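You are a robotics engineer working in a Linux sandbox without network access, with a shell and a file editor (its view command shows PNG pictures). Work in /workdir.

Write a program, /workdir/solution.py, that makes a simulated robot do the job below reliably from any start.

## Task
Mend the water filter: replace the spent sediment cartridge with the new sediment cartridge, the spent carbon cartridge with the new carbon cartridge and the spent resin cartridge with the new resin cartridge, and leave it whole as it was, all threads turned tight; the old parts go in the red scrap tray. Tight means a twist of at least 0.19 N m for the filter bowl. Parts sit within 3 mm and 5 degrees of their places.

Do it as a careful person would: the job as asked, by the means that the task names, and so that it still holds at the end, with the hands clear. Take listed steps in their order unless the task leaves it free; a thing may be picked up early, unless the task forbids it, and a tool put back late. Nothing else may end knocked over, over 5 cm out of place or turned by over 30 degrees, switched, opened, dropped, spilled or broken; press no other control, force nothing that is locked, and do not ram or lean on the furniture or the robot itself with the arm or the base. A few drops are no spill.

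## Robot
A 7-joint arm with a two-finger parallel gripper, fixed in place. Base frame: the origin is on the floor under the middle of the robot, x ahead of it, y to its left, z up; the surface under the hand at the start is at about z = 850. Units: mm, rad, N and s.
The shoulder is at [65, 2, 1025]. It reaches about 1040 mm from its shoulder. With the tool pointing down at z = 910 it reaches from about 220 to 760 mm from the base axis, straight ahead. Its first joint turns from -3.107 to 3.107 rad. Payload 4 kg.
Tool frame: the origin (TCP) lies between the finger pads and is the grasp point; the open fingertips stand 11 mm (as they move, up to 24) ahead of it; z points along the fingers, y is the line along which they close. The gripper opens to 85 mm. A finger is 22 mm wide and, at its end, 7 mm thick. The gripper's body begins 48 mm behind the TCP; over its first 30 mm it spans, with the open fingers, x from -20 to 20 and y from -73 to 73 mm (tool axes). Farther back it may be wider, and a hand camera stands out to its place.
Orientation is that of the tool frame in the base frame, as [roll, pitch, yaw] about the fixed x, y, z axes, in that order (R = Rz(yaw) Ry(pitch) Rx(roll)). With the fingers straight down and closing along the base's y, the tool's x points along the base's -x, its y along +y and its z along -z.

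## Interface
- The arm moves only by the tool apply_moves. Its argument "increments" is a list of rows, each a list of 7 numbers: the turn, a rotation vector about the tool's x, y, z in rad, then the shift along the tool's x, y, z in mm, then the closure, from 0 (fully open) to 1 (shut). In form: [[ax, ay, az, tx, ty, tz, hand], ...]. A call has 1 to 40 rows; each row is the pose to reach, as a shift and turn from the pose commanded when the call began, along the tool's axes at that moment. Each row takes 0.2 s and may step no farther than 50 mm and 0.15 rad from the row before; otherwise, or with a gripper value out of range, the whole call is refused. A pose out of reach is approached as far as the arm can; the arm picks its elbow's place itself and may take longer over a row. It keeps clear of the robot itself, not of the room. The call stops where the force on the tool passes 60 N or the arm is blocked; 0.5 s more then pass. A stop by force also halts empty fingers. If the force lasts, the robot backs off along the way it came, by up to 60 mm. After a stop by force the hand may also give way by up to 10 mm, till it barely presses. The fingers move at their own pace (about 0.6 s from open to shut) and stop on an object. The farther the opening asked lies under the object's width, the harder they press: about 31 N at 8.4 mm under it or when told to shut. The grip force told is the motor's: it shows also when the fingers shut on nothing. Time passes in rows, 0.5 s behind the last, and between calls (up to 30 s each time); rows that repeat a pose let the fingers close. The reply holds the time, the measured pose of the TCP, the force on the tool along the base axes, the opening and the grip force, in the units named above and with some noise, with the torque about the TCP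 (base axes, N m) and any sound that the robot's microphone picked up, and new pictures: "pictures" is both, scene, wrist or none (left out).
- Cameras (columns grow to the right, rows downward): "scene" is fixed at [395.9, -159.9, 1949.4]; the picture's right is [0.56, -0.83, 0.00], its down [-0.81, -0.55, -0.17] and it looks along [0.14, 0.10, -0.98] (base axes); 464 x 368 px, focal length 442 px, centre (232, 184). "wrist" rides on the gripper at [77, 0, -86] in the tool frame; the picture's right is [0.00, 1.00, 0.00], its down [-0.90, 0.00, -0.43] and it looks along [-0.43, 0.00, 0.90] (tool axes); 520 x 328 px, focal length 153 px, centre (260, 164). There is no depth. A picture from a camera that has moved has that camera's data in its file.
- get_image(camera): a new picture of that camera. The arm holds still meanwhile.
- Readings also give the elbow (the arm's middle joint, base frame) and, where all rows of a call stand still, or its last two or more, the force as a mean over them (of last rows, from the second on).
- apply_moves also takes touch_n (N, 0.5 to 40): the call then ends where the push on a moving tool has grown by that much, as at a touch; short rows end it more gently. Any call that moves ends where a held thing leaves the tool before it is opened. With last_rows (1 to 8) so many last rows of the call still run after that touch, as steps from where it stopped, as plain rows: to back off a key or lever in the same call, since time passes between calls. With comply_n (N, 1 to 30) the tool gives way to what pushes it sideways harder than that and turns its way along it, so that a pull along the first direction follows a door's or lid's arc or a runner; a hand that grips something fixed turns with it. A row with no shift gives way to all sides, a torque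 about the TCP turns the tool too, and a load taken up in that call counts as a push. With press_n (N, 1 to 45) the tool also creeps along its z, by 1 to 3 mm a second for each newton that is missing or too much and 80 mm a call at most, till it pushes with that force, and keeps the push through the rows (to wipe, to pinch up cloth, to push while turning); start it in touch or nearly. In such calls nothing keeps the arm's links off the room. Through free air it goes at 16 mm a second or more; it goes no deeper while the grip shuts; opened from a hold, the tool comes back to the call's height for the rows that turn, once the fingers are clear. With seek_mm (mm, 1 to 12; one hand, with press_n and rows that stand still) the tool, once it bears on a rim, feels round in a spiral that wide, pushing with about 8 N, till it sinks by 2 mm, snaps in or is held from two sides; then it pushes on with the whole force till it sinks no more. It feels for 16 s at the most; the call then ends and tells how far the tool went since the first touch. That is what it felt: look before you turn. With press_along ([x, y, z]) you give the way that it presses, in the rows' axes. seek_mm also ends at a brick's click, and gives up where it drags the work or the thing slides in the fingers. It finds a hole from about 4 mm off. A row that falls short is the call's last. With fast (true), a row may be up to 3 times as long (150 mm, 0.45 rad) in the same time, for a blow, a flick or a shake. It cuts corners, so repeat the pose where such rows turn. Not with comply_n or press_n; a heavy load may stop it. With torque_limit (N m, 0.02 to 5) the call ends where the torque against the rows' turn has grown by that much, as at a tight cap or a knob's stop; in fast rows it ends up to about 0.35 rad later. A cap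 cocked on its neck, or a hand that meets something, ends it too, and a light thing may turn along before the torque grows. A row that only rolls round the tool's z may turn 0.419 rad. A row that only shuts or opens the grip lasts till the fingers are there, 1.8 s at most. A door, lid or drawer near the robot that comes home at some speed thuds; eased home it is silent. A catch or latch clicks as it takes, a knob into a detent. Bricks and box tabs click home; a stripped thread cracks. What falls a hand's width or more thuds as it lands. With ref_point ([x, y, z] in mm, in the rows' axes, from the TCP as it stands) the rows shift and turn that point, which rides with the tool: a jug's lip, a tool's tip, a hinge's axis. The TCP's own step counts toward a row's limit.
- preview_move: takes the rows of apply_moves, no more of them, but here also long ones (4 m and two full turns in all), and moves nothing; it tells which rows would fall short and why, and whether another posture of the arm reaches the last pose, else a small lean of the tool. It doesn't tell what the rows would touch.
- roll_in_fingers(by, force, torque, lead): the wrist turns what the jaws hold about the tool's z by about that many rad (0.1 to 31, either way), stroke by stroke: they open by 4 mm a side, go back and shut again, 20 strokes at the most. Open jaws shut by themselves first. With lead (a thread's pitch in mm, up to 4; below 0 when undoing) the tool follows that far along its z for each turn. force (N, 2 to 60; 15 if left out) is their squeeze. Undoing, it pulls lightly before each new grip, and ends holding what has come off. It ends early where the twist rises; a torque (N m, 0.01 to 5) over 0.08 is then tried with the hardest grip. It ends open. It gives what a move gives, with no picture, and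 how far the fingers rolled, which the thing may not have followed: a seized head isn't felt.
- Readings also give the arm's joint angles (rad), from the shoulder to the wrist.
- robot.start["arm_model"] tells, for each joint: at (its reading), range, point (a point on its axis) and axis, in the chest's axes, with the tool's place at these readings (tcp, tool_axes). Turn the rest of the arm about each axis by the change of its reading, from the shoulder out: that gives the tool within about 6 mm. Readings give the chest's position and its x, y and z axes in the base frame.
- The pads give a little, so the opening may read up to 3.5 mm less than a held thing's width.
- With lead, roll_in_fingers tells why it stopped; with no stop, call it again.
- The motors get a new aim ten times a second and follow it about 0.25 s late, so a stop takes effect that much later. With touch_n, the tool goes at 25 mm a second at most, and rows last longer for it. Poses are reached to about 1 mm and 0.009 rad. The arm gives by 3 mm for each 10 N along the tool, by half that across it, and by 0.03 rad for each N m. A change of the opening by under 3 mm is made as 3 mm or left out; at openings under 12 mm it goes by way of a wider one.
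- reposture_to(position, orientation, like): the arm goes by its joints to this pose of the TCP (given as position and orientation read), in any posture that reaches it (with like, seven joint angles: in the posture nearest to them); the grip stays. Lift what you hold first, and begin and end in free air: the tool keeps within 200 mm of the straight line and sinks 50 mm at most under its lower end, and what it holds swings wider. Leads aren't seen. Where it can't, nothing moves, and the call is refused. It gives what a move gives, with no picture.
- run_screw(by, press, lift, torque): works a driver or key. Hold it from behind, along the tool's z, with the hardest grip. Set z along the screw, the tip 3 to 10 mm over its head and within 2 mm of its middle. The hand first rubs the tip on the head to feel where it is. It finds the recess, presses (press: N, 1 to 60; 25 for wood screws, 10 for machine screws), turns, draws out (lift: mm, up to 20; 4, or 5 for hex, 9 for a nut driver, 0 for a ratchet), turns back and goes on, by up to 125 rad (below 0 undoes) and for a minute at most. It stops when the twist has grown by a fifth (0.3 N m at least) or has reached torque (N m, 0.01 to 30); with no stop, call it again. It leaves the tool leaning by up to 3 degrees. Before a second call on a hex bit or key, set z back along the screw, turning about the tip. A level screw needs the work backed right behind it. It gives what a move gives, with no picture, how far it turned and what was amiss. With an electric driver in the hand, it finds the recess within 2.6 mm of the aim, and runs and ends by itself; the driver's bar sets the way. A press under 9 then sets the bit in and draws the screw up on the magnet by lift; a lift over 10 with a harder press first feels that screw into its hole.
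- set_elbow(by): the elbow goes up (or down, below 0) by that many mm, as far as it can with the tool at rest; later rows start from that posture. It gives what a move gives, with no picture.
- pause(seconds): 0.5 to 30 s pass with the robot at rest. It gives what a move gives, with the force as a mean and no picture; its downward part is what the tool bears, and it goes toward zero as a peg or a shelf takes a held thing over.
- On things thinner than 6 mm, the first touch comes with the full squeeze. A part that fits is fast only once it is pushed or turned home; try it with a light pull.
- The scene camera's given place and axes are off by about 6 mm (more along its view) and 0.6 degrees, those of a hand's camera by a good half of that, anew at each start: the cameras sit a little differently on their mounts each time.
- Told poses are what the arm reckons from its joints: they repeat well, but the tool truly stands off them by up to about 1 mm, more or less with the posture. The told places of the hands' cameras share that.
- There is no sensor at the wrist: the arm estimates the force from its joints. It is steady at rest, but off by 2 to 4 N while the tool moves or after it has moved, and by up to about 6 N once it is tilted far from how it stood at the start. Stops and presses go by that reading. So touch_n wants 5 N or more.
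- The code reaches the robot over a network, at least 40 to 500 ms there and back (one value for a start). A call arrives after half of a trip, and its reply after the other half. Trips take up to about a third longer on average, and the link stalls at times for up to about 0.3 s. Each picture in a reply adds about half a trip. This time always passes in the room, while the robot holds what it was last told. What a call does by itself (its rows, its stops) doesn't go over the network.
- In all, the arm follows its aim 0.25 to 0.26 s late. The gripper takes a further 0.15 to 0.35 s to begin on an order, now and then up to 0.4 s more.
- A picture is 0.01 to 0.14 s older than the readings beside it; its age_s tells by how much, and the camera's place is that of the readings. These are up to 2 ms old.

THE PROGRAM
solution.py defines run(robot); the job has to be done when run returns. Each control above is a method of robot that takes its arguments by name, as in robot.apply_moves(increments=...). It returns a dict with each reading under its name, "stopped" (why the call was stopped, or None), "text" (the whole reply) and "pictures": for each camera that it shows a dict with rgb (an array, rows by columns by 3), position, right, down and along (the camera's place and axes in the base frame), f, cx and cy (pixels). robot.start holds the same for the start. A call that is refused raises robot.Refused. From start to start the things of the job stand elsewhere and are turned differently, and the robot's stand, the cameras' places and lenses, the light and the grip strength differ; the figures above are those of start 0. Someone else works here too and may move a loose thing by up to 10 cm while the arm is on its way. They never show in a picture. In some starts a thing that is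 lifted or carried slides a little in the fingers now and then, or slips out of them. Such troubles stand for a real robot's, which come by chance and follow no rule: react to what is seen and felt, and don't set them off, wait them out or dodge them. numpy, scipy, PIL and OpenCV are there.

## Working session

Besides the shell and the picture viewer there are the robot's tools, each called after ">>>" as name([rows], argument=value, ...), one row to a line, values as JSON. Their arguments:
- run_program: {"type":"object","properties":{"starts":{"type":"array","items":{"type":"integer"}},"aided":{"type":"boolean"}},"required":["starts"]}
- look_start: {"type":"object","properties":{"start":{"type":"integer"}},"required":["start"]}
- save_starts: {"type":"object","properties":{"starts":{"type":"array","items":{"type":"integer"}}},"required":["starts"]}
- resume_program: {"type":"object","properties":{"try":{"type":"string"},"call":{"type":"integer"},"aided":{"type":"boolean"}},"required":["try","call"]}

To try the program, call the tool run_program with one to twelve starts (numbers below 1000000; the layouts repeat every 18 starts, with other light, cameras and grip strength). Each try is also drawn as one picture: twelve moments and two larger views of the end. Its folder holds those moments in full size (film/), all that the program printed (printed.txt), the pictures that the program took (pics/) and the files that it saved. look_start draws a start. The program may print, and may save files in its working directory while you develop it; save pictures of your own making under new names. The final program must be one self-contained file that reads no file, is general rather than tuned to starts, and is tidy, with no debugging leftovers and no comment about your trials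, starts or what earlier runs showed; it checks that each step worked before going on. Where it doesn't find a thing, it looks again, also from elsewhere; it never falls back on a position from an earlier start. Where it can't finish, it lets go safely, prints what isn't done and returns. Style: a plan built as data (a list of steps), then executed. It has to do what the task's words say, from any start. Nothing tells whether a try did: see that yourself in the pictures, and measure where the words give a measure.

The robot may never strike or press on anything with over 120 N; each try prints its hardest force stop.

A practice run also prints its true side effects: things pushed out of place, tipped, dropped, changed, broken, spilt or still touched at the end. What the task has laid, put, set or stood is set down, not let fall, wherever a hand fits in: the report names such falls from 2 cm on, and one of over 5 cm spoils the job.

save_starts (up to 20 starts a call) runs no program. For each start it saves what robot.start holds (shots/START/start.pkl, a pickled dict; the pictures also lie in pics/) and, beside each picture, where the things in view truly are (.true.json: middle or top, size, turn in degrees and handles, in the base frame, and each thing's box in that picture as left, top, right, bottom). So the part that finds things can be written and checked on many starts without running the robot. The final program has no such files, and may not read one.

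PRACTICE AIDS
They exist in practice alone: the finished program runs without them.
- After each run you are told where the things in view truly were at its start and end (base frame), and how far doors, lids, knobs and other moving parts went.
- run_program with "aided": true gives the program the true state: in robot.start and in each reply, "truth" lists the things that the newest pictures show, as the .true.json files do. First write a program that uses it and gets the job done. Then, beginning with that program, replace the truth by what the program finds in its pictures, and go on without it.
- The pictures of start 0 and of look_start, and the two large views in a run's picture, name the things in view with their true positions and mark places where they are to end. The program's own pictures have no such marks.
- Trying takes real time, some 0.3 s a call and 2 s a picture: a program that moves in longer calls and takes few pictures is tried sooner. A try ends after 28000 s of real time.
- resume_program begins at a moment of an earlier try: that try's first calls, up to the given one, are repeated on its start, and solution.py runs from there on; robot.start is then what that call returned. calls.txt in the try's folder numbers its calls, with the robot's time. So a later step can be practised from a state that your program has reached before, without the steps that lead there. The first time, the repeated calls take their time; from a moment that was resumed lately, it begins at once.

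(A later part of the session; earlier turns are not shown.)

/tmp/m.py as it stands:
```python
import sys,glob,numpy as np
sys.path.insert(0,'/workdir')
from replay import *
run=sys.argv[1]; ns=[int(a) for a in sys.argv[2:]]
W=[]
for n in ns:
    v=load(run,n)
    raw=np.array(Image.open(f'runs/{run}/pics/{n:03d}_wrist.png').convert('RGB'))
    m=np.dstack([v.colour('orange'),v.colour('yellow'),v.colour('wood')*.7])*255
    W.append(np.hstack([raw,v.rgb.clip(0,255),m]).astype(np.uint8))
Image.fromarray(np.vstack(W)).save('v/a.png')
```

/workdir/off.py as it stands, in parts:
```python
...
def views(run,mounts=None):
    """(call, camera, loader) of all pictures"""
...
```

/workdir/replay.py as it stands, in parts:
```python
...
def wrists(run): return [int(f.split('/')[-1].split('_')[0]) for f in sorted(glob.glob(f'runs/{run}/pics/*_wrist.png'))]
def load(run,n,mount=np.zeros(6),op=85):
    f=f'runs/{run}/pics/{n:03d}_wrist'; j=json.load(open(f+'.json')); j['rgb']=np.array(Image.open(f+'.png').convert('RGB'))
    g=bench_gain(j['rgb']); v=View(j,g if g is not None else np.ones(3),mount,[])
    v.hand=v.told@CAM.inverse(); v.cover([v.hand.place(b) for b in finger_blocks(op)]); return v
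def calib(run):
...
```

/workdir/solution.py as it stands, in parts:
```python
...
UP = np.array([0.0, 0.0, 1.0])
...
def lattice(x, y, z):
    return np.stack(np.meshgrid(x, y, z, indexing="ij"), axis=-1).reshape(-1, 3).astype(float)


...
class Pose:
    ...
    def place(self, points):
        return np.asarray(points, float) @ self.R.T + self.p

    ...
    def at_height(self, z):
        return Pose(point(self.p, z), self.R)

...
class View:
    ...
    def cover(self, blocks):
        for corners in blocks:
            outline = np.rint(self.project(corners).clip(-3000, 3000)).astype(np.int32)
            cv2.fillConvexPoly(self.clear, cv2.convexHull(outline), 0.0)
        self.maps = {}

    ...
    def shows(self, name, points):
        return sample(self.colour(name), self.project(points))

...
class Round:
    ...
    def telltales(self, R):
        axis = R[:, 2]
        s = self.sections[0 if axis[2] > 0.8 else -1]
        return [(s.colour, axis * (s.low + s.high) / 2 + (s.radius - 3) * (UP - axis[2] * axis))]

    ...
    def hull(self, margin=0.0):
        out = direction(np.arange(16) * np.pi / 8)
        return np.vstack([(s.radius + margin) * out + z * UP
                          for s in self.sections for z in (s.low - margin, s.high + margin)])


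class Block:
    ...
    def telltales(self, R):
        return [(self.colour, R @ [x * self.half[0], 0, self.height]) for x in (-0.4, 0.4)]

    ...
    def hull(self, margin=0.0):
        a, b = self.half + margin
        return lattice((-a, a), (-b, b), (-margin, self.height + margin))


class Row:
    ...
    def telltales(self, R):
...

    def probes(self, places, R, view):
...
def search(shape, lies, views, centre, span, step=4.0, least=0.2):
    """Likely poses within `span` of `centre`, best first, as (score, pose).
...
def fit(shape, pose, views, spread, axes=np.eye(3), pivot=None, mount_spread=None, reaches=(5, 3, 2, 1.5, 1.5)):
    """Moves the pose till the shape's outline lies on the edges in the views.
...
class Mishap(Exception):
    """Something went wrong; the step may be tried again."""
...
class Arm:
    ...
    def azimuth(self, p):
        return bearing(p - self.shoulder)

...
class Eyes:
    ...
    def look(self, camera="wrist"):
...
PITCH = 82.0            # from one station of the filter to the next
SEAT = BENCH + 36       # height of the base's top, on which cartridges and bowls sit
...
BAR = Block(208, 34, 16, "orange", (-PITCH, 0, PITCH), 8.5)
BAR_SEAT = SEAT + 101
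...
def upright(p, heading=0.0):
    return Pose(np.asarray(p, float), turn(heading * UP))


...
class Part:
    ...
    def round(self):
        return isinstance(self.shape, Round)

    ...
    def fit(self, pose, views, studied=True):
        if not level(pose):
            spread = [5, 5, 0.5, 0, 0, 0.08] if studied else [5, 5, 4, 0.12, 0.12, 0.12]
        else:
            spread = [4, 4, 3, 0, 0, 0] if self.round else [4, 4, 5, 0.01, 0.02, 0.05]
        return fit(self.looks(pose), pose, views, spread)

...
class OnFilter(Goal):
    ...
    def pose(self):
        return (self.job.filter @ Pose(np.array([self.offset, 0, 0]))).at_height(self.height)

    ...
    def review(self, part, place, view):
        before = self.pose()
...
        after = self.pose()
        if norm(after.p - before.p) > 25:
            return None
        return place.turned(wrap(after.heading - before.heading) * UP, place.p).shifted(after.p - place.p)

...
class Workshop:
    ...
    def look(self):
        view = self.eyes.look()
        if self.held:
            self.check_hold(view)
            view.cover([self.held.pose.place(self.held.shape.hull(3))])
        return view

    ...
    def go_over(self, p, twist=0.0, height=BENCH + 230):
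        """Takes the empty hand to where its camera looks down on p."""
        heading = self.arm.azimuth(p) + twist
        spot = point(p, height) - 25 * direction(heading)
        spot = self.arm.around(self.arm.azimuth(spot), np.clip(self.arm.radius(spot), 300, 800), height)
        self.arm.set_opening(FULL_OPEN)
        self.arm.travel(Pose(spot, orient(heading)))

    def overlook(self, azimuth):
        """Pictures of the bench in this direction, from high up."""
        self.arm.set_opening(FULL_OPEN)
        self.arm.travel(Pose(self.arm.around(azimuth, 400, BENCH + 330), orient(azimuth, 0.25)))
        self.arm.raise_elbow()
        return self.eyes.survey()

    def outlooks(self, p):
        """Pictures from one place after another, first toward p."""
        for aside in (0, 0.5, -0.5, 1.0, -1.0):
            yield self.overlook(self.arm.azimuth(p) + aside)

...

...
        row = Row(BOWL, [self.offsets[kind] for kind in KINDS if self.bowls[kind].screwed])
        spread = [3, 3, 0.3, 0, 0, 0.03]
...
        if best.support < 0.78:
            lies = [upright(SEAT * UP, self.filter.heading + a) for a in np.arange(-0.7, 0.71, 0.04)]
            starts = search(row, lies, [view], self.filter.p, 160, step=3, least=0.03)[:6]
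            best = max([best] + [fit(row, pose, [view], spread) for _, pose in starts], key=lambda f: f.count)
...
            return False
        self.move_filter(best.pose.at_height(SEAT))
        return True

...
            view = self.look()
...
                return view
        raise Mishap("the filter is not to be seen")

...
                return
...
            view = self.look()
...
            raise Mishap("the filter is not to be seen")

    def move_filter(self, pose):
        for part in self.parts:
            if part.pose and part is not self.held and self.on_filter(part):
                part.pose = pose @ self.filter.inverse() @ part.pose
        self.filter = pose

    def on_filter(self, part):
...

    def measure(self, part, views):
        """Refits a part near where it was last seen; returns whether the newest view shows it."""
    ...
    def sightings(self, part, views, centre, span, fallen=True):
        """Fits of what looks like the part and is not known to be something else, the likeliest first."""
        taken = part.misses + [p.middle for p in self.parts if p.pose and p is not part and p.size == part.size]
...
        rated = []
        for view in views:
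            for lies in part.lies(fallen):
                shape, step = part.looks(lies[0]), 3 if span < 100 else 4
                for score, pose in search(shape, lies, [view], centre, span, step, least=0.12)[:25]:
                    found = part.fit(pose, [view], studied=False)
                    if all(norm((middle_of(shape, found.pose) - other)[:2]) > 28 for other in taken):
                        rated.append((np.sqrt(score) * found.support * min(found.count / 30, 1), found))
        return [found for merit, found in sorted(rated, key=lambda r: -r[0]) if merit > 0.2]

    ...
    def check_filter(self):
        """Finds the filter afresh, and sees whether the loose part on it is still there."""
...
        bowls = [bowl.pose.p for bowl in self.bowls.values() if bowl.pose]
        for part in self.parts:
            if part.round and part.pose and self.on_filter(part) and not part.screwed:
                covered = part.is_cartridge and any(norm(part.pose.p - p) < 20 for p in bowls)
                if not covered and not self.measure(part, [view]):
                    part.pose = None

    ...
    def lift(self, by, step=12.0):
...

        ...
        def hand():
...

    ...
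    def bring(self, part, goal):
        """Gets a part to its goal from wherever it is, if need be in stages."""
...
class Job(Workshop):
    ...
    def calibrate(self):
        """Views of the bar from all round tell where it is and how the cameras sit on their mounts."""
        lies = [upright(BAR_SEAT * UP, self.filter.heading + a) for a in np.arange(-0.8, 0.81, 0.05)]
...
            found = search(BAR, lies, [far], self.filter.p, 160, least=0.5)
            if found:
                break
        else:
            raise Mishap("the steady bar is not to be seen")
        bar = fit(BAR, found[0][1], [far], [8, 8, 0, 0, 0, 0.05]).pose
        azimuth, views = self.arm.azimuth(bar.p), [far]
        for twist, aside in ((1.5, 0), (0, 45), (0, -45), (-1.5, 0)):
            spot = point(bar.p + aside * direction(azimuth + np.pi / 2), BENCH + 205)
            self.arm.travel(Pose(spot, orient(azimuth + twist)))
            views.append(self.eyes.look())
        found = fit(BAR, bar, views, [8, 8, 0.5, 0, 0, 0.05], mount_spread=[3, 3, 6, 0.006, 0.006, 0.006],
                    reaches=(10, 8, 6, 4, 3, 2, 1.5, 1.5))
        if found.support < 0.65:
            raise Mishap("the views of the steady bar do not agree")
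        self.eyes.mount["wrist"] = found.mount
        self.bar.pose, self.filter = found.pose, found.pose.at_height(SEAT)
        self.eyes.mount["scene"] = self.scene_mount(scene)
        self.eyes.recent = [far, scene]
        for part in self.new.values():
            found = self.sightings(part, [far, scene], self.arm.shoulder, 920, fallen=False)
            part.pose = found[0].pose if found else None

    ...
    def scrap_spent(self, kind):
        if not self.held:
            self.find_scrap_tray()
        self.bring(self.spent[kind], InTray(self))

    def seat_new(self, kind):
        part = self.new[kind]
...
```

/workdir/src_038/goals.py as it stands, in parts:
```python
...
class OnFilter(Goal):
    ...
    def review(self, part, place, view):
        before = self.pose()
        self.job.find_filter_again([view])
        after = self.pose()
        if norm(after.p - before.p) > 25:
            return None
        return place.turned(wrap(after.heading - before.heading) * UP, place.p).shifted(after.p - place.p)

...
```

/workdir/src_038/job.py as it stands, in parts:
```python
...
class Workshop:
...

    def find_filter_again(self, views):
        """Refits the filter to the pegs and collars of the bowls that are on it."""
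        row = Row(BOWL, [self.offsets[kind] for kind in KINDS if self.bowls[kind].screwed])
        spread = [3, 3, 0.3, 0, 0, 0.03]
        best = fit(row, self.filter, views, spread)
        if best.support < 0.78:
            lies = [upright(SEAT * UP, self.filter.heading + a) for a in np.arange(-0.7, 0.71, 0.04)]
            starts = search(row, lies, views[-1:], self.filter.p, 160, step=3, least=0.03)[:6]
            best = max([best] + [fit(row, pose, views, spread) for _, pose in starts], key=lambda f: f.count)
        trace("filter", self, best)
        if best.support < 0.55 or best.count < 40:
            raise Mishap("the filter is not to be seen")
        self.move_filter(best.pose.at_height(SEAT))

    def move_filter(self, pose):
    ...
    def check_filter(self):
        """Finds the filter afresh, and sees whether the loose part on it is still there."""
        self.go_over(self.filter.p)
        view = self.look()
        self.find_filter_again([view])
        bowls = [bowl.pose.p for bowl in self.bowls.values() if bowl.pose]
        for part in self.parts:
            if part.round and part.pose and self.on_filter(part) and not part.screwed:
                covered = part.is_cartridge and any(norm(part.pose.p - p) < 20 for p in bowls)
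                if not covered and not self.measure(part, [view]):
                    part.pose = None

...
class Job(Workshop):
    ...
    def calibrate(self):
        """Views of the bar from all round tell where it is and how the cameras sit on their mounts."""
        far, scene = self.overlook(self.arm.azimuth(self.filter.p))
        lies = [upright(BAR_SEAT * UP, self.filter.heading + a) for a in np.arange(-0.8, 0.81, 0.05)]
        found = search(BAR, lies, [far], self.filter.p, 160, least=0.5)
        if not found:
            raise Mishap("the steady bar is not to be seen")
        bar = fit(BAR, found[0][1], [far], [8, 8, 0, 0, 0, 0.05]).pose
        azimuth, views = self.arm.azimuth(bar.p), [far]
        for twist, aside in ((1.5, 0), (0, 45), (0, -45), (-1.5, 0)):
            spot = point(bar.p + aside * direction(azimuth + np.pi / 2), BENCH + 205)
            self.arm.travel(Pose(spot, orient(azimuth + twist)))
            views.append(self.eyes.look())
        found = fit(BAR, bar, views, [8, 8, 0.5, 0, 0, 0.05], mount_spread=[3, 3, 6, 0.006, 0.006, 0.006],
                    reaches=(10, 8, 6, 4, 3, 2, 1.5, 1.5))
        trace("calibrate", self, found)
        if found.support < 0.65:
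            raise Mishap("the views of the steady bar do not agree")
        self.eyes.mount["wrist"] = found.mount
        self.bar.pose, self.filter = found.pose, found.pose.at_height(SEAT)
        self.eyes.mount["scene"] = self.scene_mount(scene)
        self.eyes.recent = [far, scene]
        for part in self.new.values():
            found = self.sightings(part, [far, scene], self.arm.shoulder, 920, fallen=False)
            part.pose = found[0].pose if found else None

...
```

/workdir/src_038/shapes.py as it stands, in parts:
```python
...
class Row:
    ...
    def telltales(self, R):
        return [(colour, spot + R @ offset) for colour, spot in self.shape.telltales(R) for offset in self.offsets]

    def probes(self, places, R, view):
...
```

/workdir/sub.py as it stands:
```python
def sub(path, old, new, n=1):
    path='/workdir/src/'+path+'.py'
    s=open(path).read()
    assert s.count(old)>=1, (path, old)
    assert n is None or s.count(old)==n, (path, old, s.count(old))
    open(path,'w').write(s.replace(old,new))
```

```bash
cd /workdir && python3 - <<'E'
from sub import sub
sub('shapes','''        return [(colour, spot + R @ offset) for colour, spot in self.shape.telltales(R) for offset in self.offsets]
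''','''        middle = self.offsets[len(self.offsets) // 2]
        return [(colour, spot + R @ middle) for colour, spot in self.shape.telltales(R)]
''')
sub('job','''    def find_filter_again(self, views):
        """Refits the filter to the pegs and collars of the bowls that are on it."""
''','''    def refit_filter(self, view):
        """Fits the filter to the pegs and collars of the bowls that are on it; returns whether it shows."""
''')
sub('job','''        best = fit(row, self.filter, views, spread)
''','''        best = fit(row, self.filter, [view], spread)
''')
sub('job','''search(row, lies, views[-1:], self.filter.p''','''search(row, lies, [view], self.filter.p''')
sub('job','''[fit(row, pose, views, spread) for''','''[fit(row, pose, [view], spread) for''')
sub('job','''        if best.support < 0.55 or best.count < 40:
            raise Mishap("the filter is not to be seen")
        self.move_filter(best.pose.at_height(SEAT))
''','''        if best.support < 0.66 or best.count < 40:
            return False
        self.move_filter(best.pose.at_height(SEAT))
        return True

    def look_at_filter(self):
        """Finds the filter afresh from above, from one side after another; returns the view that shows it."""
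        for twist in (0.0, 1.2, -1.2):
            self.go_over(self.filter.p, twist)
            view = self.look()
            if self.refit_filter(view):
                return view
        raise Mishap("the filter is not to be seen")

    def look_past_hand(self, view):
        """Finds the filter afresh with a part in the hand, from higher up if the view does not show it."""
        for _ in range(2):
            if self.refit_filter(view):
                return
            self.lift(50)
            view = self.look()
        if not self.refit_filter(view):
            raise Mishap("the filter is not to be seen")
''')
sub('goals','self.job.find_filter_again([view])','self.job.look_past_hand(view)')
sub('job','''        self.go_over(self.filter.p)
        view = self.look()
        self.find_filter_again([view])
''','''        view = self.look_at_filter()
''',2)
sub('job','''            self.go_over(self.filter.p)
            self.find_filter_again([self.look()])
''','''            self.look_at_filter()
''')
sub('job','''        if not self.held:
            self.overlook(self.arm.azimuth(self.filter.p))
        self.bring(self.bar''','''        if not self.held:
            if self.bar.pose and not self.on_filter(self.bar):
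                self.look_at_filter()
            self.overlook(self.arm.azimuth(self.filter.p))
        self.bring(self.bar''')
sub('job','''        far, scene = self.overlook(self.arm.azimuth(self.filter.p))
        lies = [upright(BAR_SEAT * UP, self.filter.heading + a) for a in np.arange(-0.8, 0.81, 0.05)]
        found = search(BAR, lies, [far], self.filter.p, 160, least=0.5)
        if not found:
            raise''','''        lies = [upright(BAR_SEAT * UP, self.filter.heading + a) for a in np.arange(-0.8, 0.81, 0.05)]
        for far, scene in self.outlooks(self.filter.p):
            found = search(BAR, lies, [far], self.filter.p, 160, least=0.5)
            if found:
                break
        else:
            raise''')
sub('job','''        rated = []
        for view in views:
            for lies in part.lies''','''        if part.round and self.bar.pose and self.bar.pose.p[2] < SEAT:
            taken += list(self.bar.pose.place(lattice(np.linspace(-PITCH, PITCH, 7), 0, 0)))
        rated = []
        for view in views:
            for lies in part.lies''')
E
grep -n "find_filter_again" src/*.py; python3 build.py final; python3 -m py_compile solution.py && awk 'length>120' solution.py | wc -l
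cat > /tmp/f.py <<'E'
import sys,time,pickle; sys.path.insert(0,'/workdir')
from replay import *
class R: start=pickle.load(open(sorted(glob.glob('shots/*/start.pkl'))[0],'rb'))
run='038_start264'; c=calib(run)
v=load(run,604,c.mount,33); bar=upright(v.hand.p-[0,0,26],v.hand.heading); v.cover([bar.place(BAR.hull(3))])
for h,p in ((44,(682,-44)),(50,(682,-50)),(20,(700,-30))):
    job=Job(R); job.filter=upright([*p,SEAT],np.radians(h)); t=time.time()
    print(job.refit_filter(v),job.filter.p.round(),np.degrees(job.filter.heading).round(1),round(time.time()-t,1))
run='038_start318'; job=Job(R); job.filter=upright([682,-50,SEAT],np.radians(50))
part=job.new['resin']
for n in (611,617,620):
    v=load(run,n,op=85 if n<620 else 55); s=job.sightings(part,[v],np.array([765,188,850.]),90); print(n,[(f.pose.p.round().tolist(),round(f.support,2),f.count) for f in s[:2]])
    part.pose=upright([765,188,850]); print('  measure',job.measure(part,[v]),part.pose.p.round(1))
v=load(run,629); job.bar.pose=upright([492,-306,850],np.radians(49)); print('bar',job.measure(job.bar,[v]),job.bar.pose.p.round(1),'as cartridge',len(job.sightings(part,[v],job.bar.pose.p,90)))
for n in (4,7,21): 
    v=load(run,n); print(n,[(round(s,2),p.p.round().tolist()) for s,p in search(BAR,[upright(BAR_SEAT*UP,.87+a) for a in np.arange(-.8,.81,.05)],[v],job.filter.p,160,least=.3)[:1]])
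E
python3 /tmp/f.py
```

```text
1974 lines
0
True [689. -50. 886.] 35.0 0.5
True [689. -50. 886.] 35.0 0.5
True [689. -50. 886.] 35.0 0.5
611 [([764.0, 185.0, 851.0], np.float64(0.83), 67), ([766.0, 183.0, 889.0], np.float64(0.3), 24)]
  measure True [764.3 184.6 849.2]
617 [([765.0, 185.0, 850.0], np.float64(1.0), 80), ([764.0, 184.0, 890.0], np.float64(0.37), 30)]
  measure True [764.5 185.  848.4]
620 [([767.0, 185.0, 851.0], np.float64(0.74), 65)]
  measure True [766.3 185.4 849. ]
bar True [ 487.8 -301.1  842.3] as cartridge 0
4 [(np.float64(0.59), [638.0, -98.0, 987.0])]
7 [(np.float64(0.79), [678.0, -50.0, 987.0])]
21 [(np.float64(0.51), [714.0, -10.0, 987.0])]
```

```bash
cd /workdir && python3 /tmp/m.py 038_start318 4 21; cat >> /tmp/f.py <<'E'
print('--')
for n in (4,7,18,21,23,26):
    v=load(run,n); print(n,[(round(float(s),2),p.p.round().tolist()[:2],(f:=job.bar.fit(p,[v])).count,round(float(f.support),2)) for s,p in search(BAR,[upright(BAR_SEAT*UP,.87+a) for a in np.arange(-.8,.81,.05)],[v],job.filter.p,160,least=.15)[:3]], 'true',(f:=job.bar.fit(upright([682,-50,BAR_SEAT],.87),[v])).count,round(f.support,2))
E
python3 /tmp/f.py | sed -n '/--/,$p'
```

```text
--
4 [(0.59, [638.0, -98.0], 62, 0.34), (0.46, [662.0, -74.0], 75, 0.41), (0.38, [618.0, -122.0], 72, 0.39)] true 105 0.57
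7 [(0.79, [678.0, -50.0], 122, 0.94), (0.55, [658.0, -78.0], 77, 0.51), (0.43, [622.0, -114.0], 101, 0.57)] true 123 0.95
18 [(0.96, [686.0, -46.0], 173, 0.97), (0.48, [666.0, -74.0], 93, 0.52), (0.45, [710.0, -26.0], 92, 0.52)] true 173 0.97
21 [(0.51, [714.0, -10.0], 55, 0.34), (0.4, [690.0, -30.0], 33, 0.22), (0.34, [746.0, 34.0], 12, 0.07)] true 97 0.69
23 [(0.88, [682.0, -54.0], 166, 0.93), (0.54, [626.0, -114.0], 21, 0.12), (0.44, [702.0, -26.0], 81, 0.46)] true 167 0.94
26 [(0.95, [678.0, -50.0], 157, 0.92), (0.47, [598.0, -118.0], 18, 0.1), (0.45, [654.0, -70.0], 88, 0.49)] true 158 0.92
```

View /workdir/v/a.png

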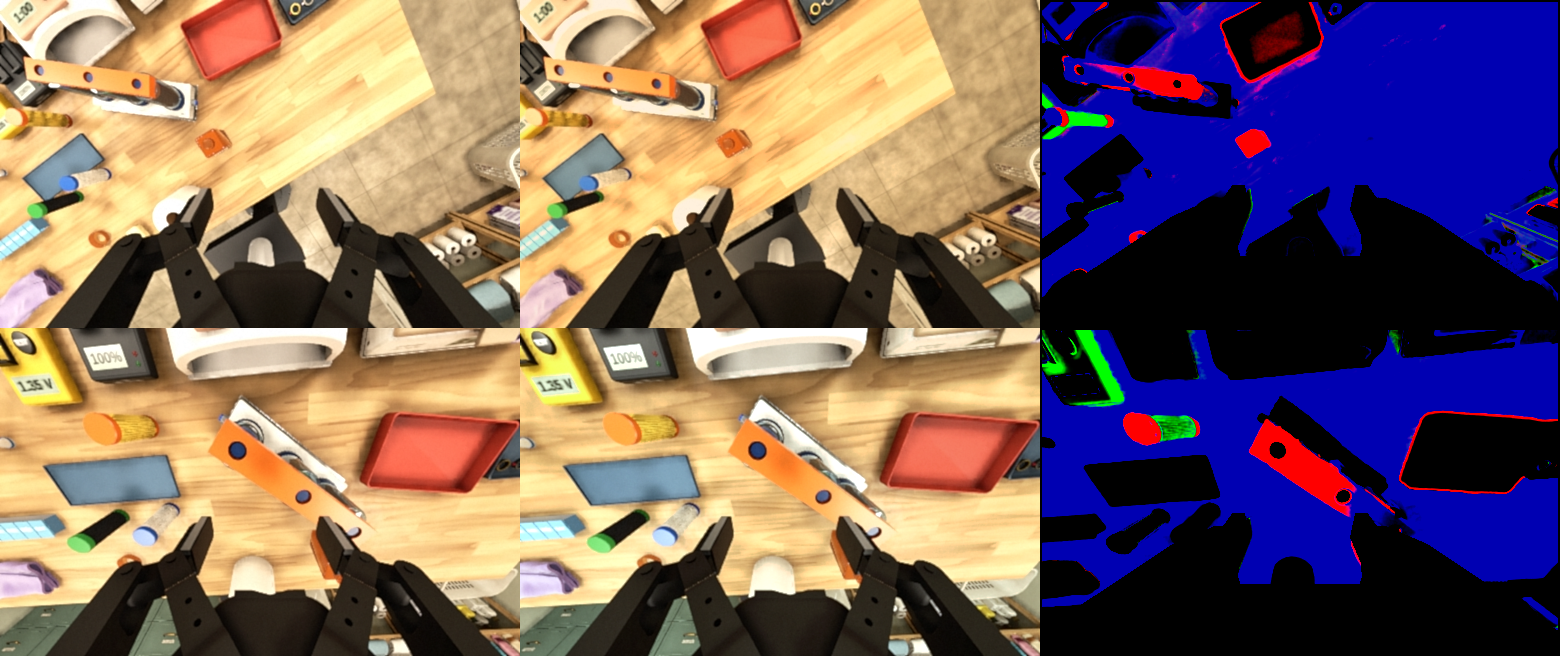

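```bash
cd /workdir && python3 - <<'E'
from sub import sub
sub('job','''            found = search(BAR, lies, [far], self.filter.p, 160, least=0.5)
            if found:
                break
        else:
            raise Mishap("the steady bar is not to be seen")
        bar = fit(BAR, found[0][1], [far], [8, 8, 0, 0, 0, 0.05]).pose
''','''            fits = [fit(BAR, pose, [far], [8, 8, 0, 0, 0, 0.05])
                    for _, pose in search(BAR, lies, [far], self.filter.p, 160, least=0.5)[:1]]
            if fits and fits[0].support > 0.6:
                break
        else:
            raise Mishap("the steady bar is not to be seen")
        bar = fits[0].pose
''')
E
python3 build.py final; python3 -m py_compile solution.py && awk 'length>120' solution.py | wc -l
cat > /tmp/g.py <<'E'
import sys,pickle; sys.path.insert(0,'/workdir')
from replay import *
out=[]
for run in sorted(glob.glob('runs/03[458]_*')):
    run=run[5:]; vs=[load(run,n) for n in wrists(run)[:12]]
    k=[i for i,v in enumerate(vs) if abs(v.hand.p[2]-1055)<28][0]; far=vs[k-1]
    lies=[upright(BAR_SEAT*UP,a) for a in np.arange(63)*np.pi/63]
    s=search(BAR,lies,[far],vs[k].hand.p,160,least=.5)
    out.append(round(float(fit(BAR,s[0][1],[far],[8,8,0,0,0,.05]).support),2) if s else run)
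print(sorted(out,key=str))
E
python3 /tmp/g.py; cp solution.py final_040.py; rm -rf src_040; cp -r src src_040
```

```text
1975 lines
0
[0.68, 0.7, 0.72, 0.75, 0.77, 0.77, 0.79, 0.8, 0.8, 0.82, 0.83, 0.84, 0.85, 0.87, 0.88, 0.89, 0.89, 0.89, 0.89, 0.89, 0.89, 0.89, 0.91, 0.93, 0.93, 0.93, 0.93, 0.96, 0.96, 0.96, 0.97, 0.97, 0.98, 0.98, 0.98, 0.98]
```

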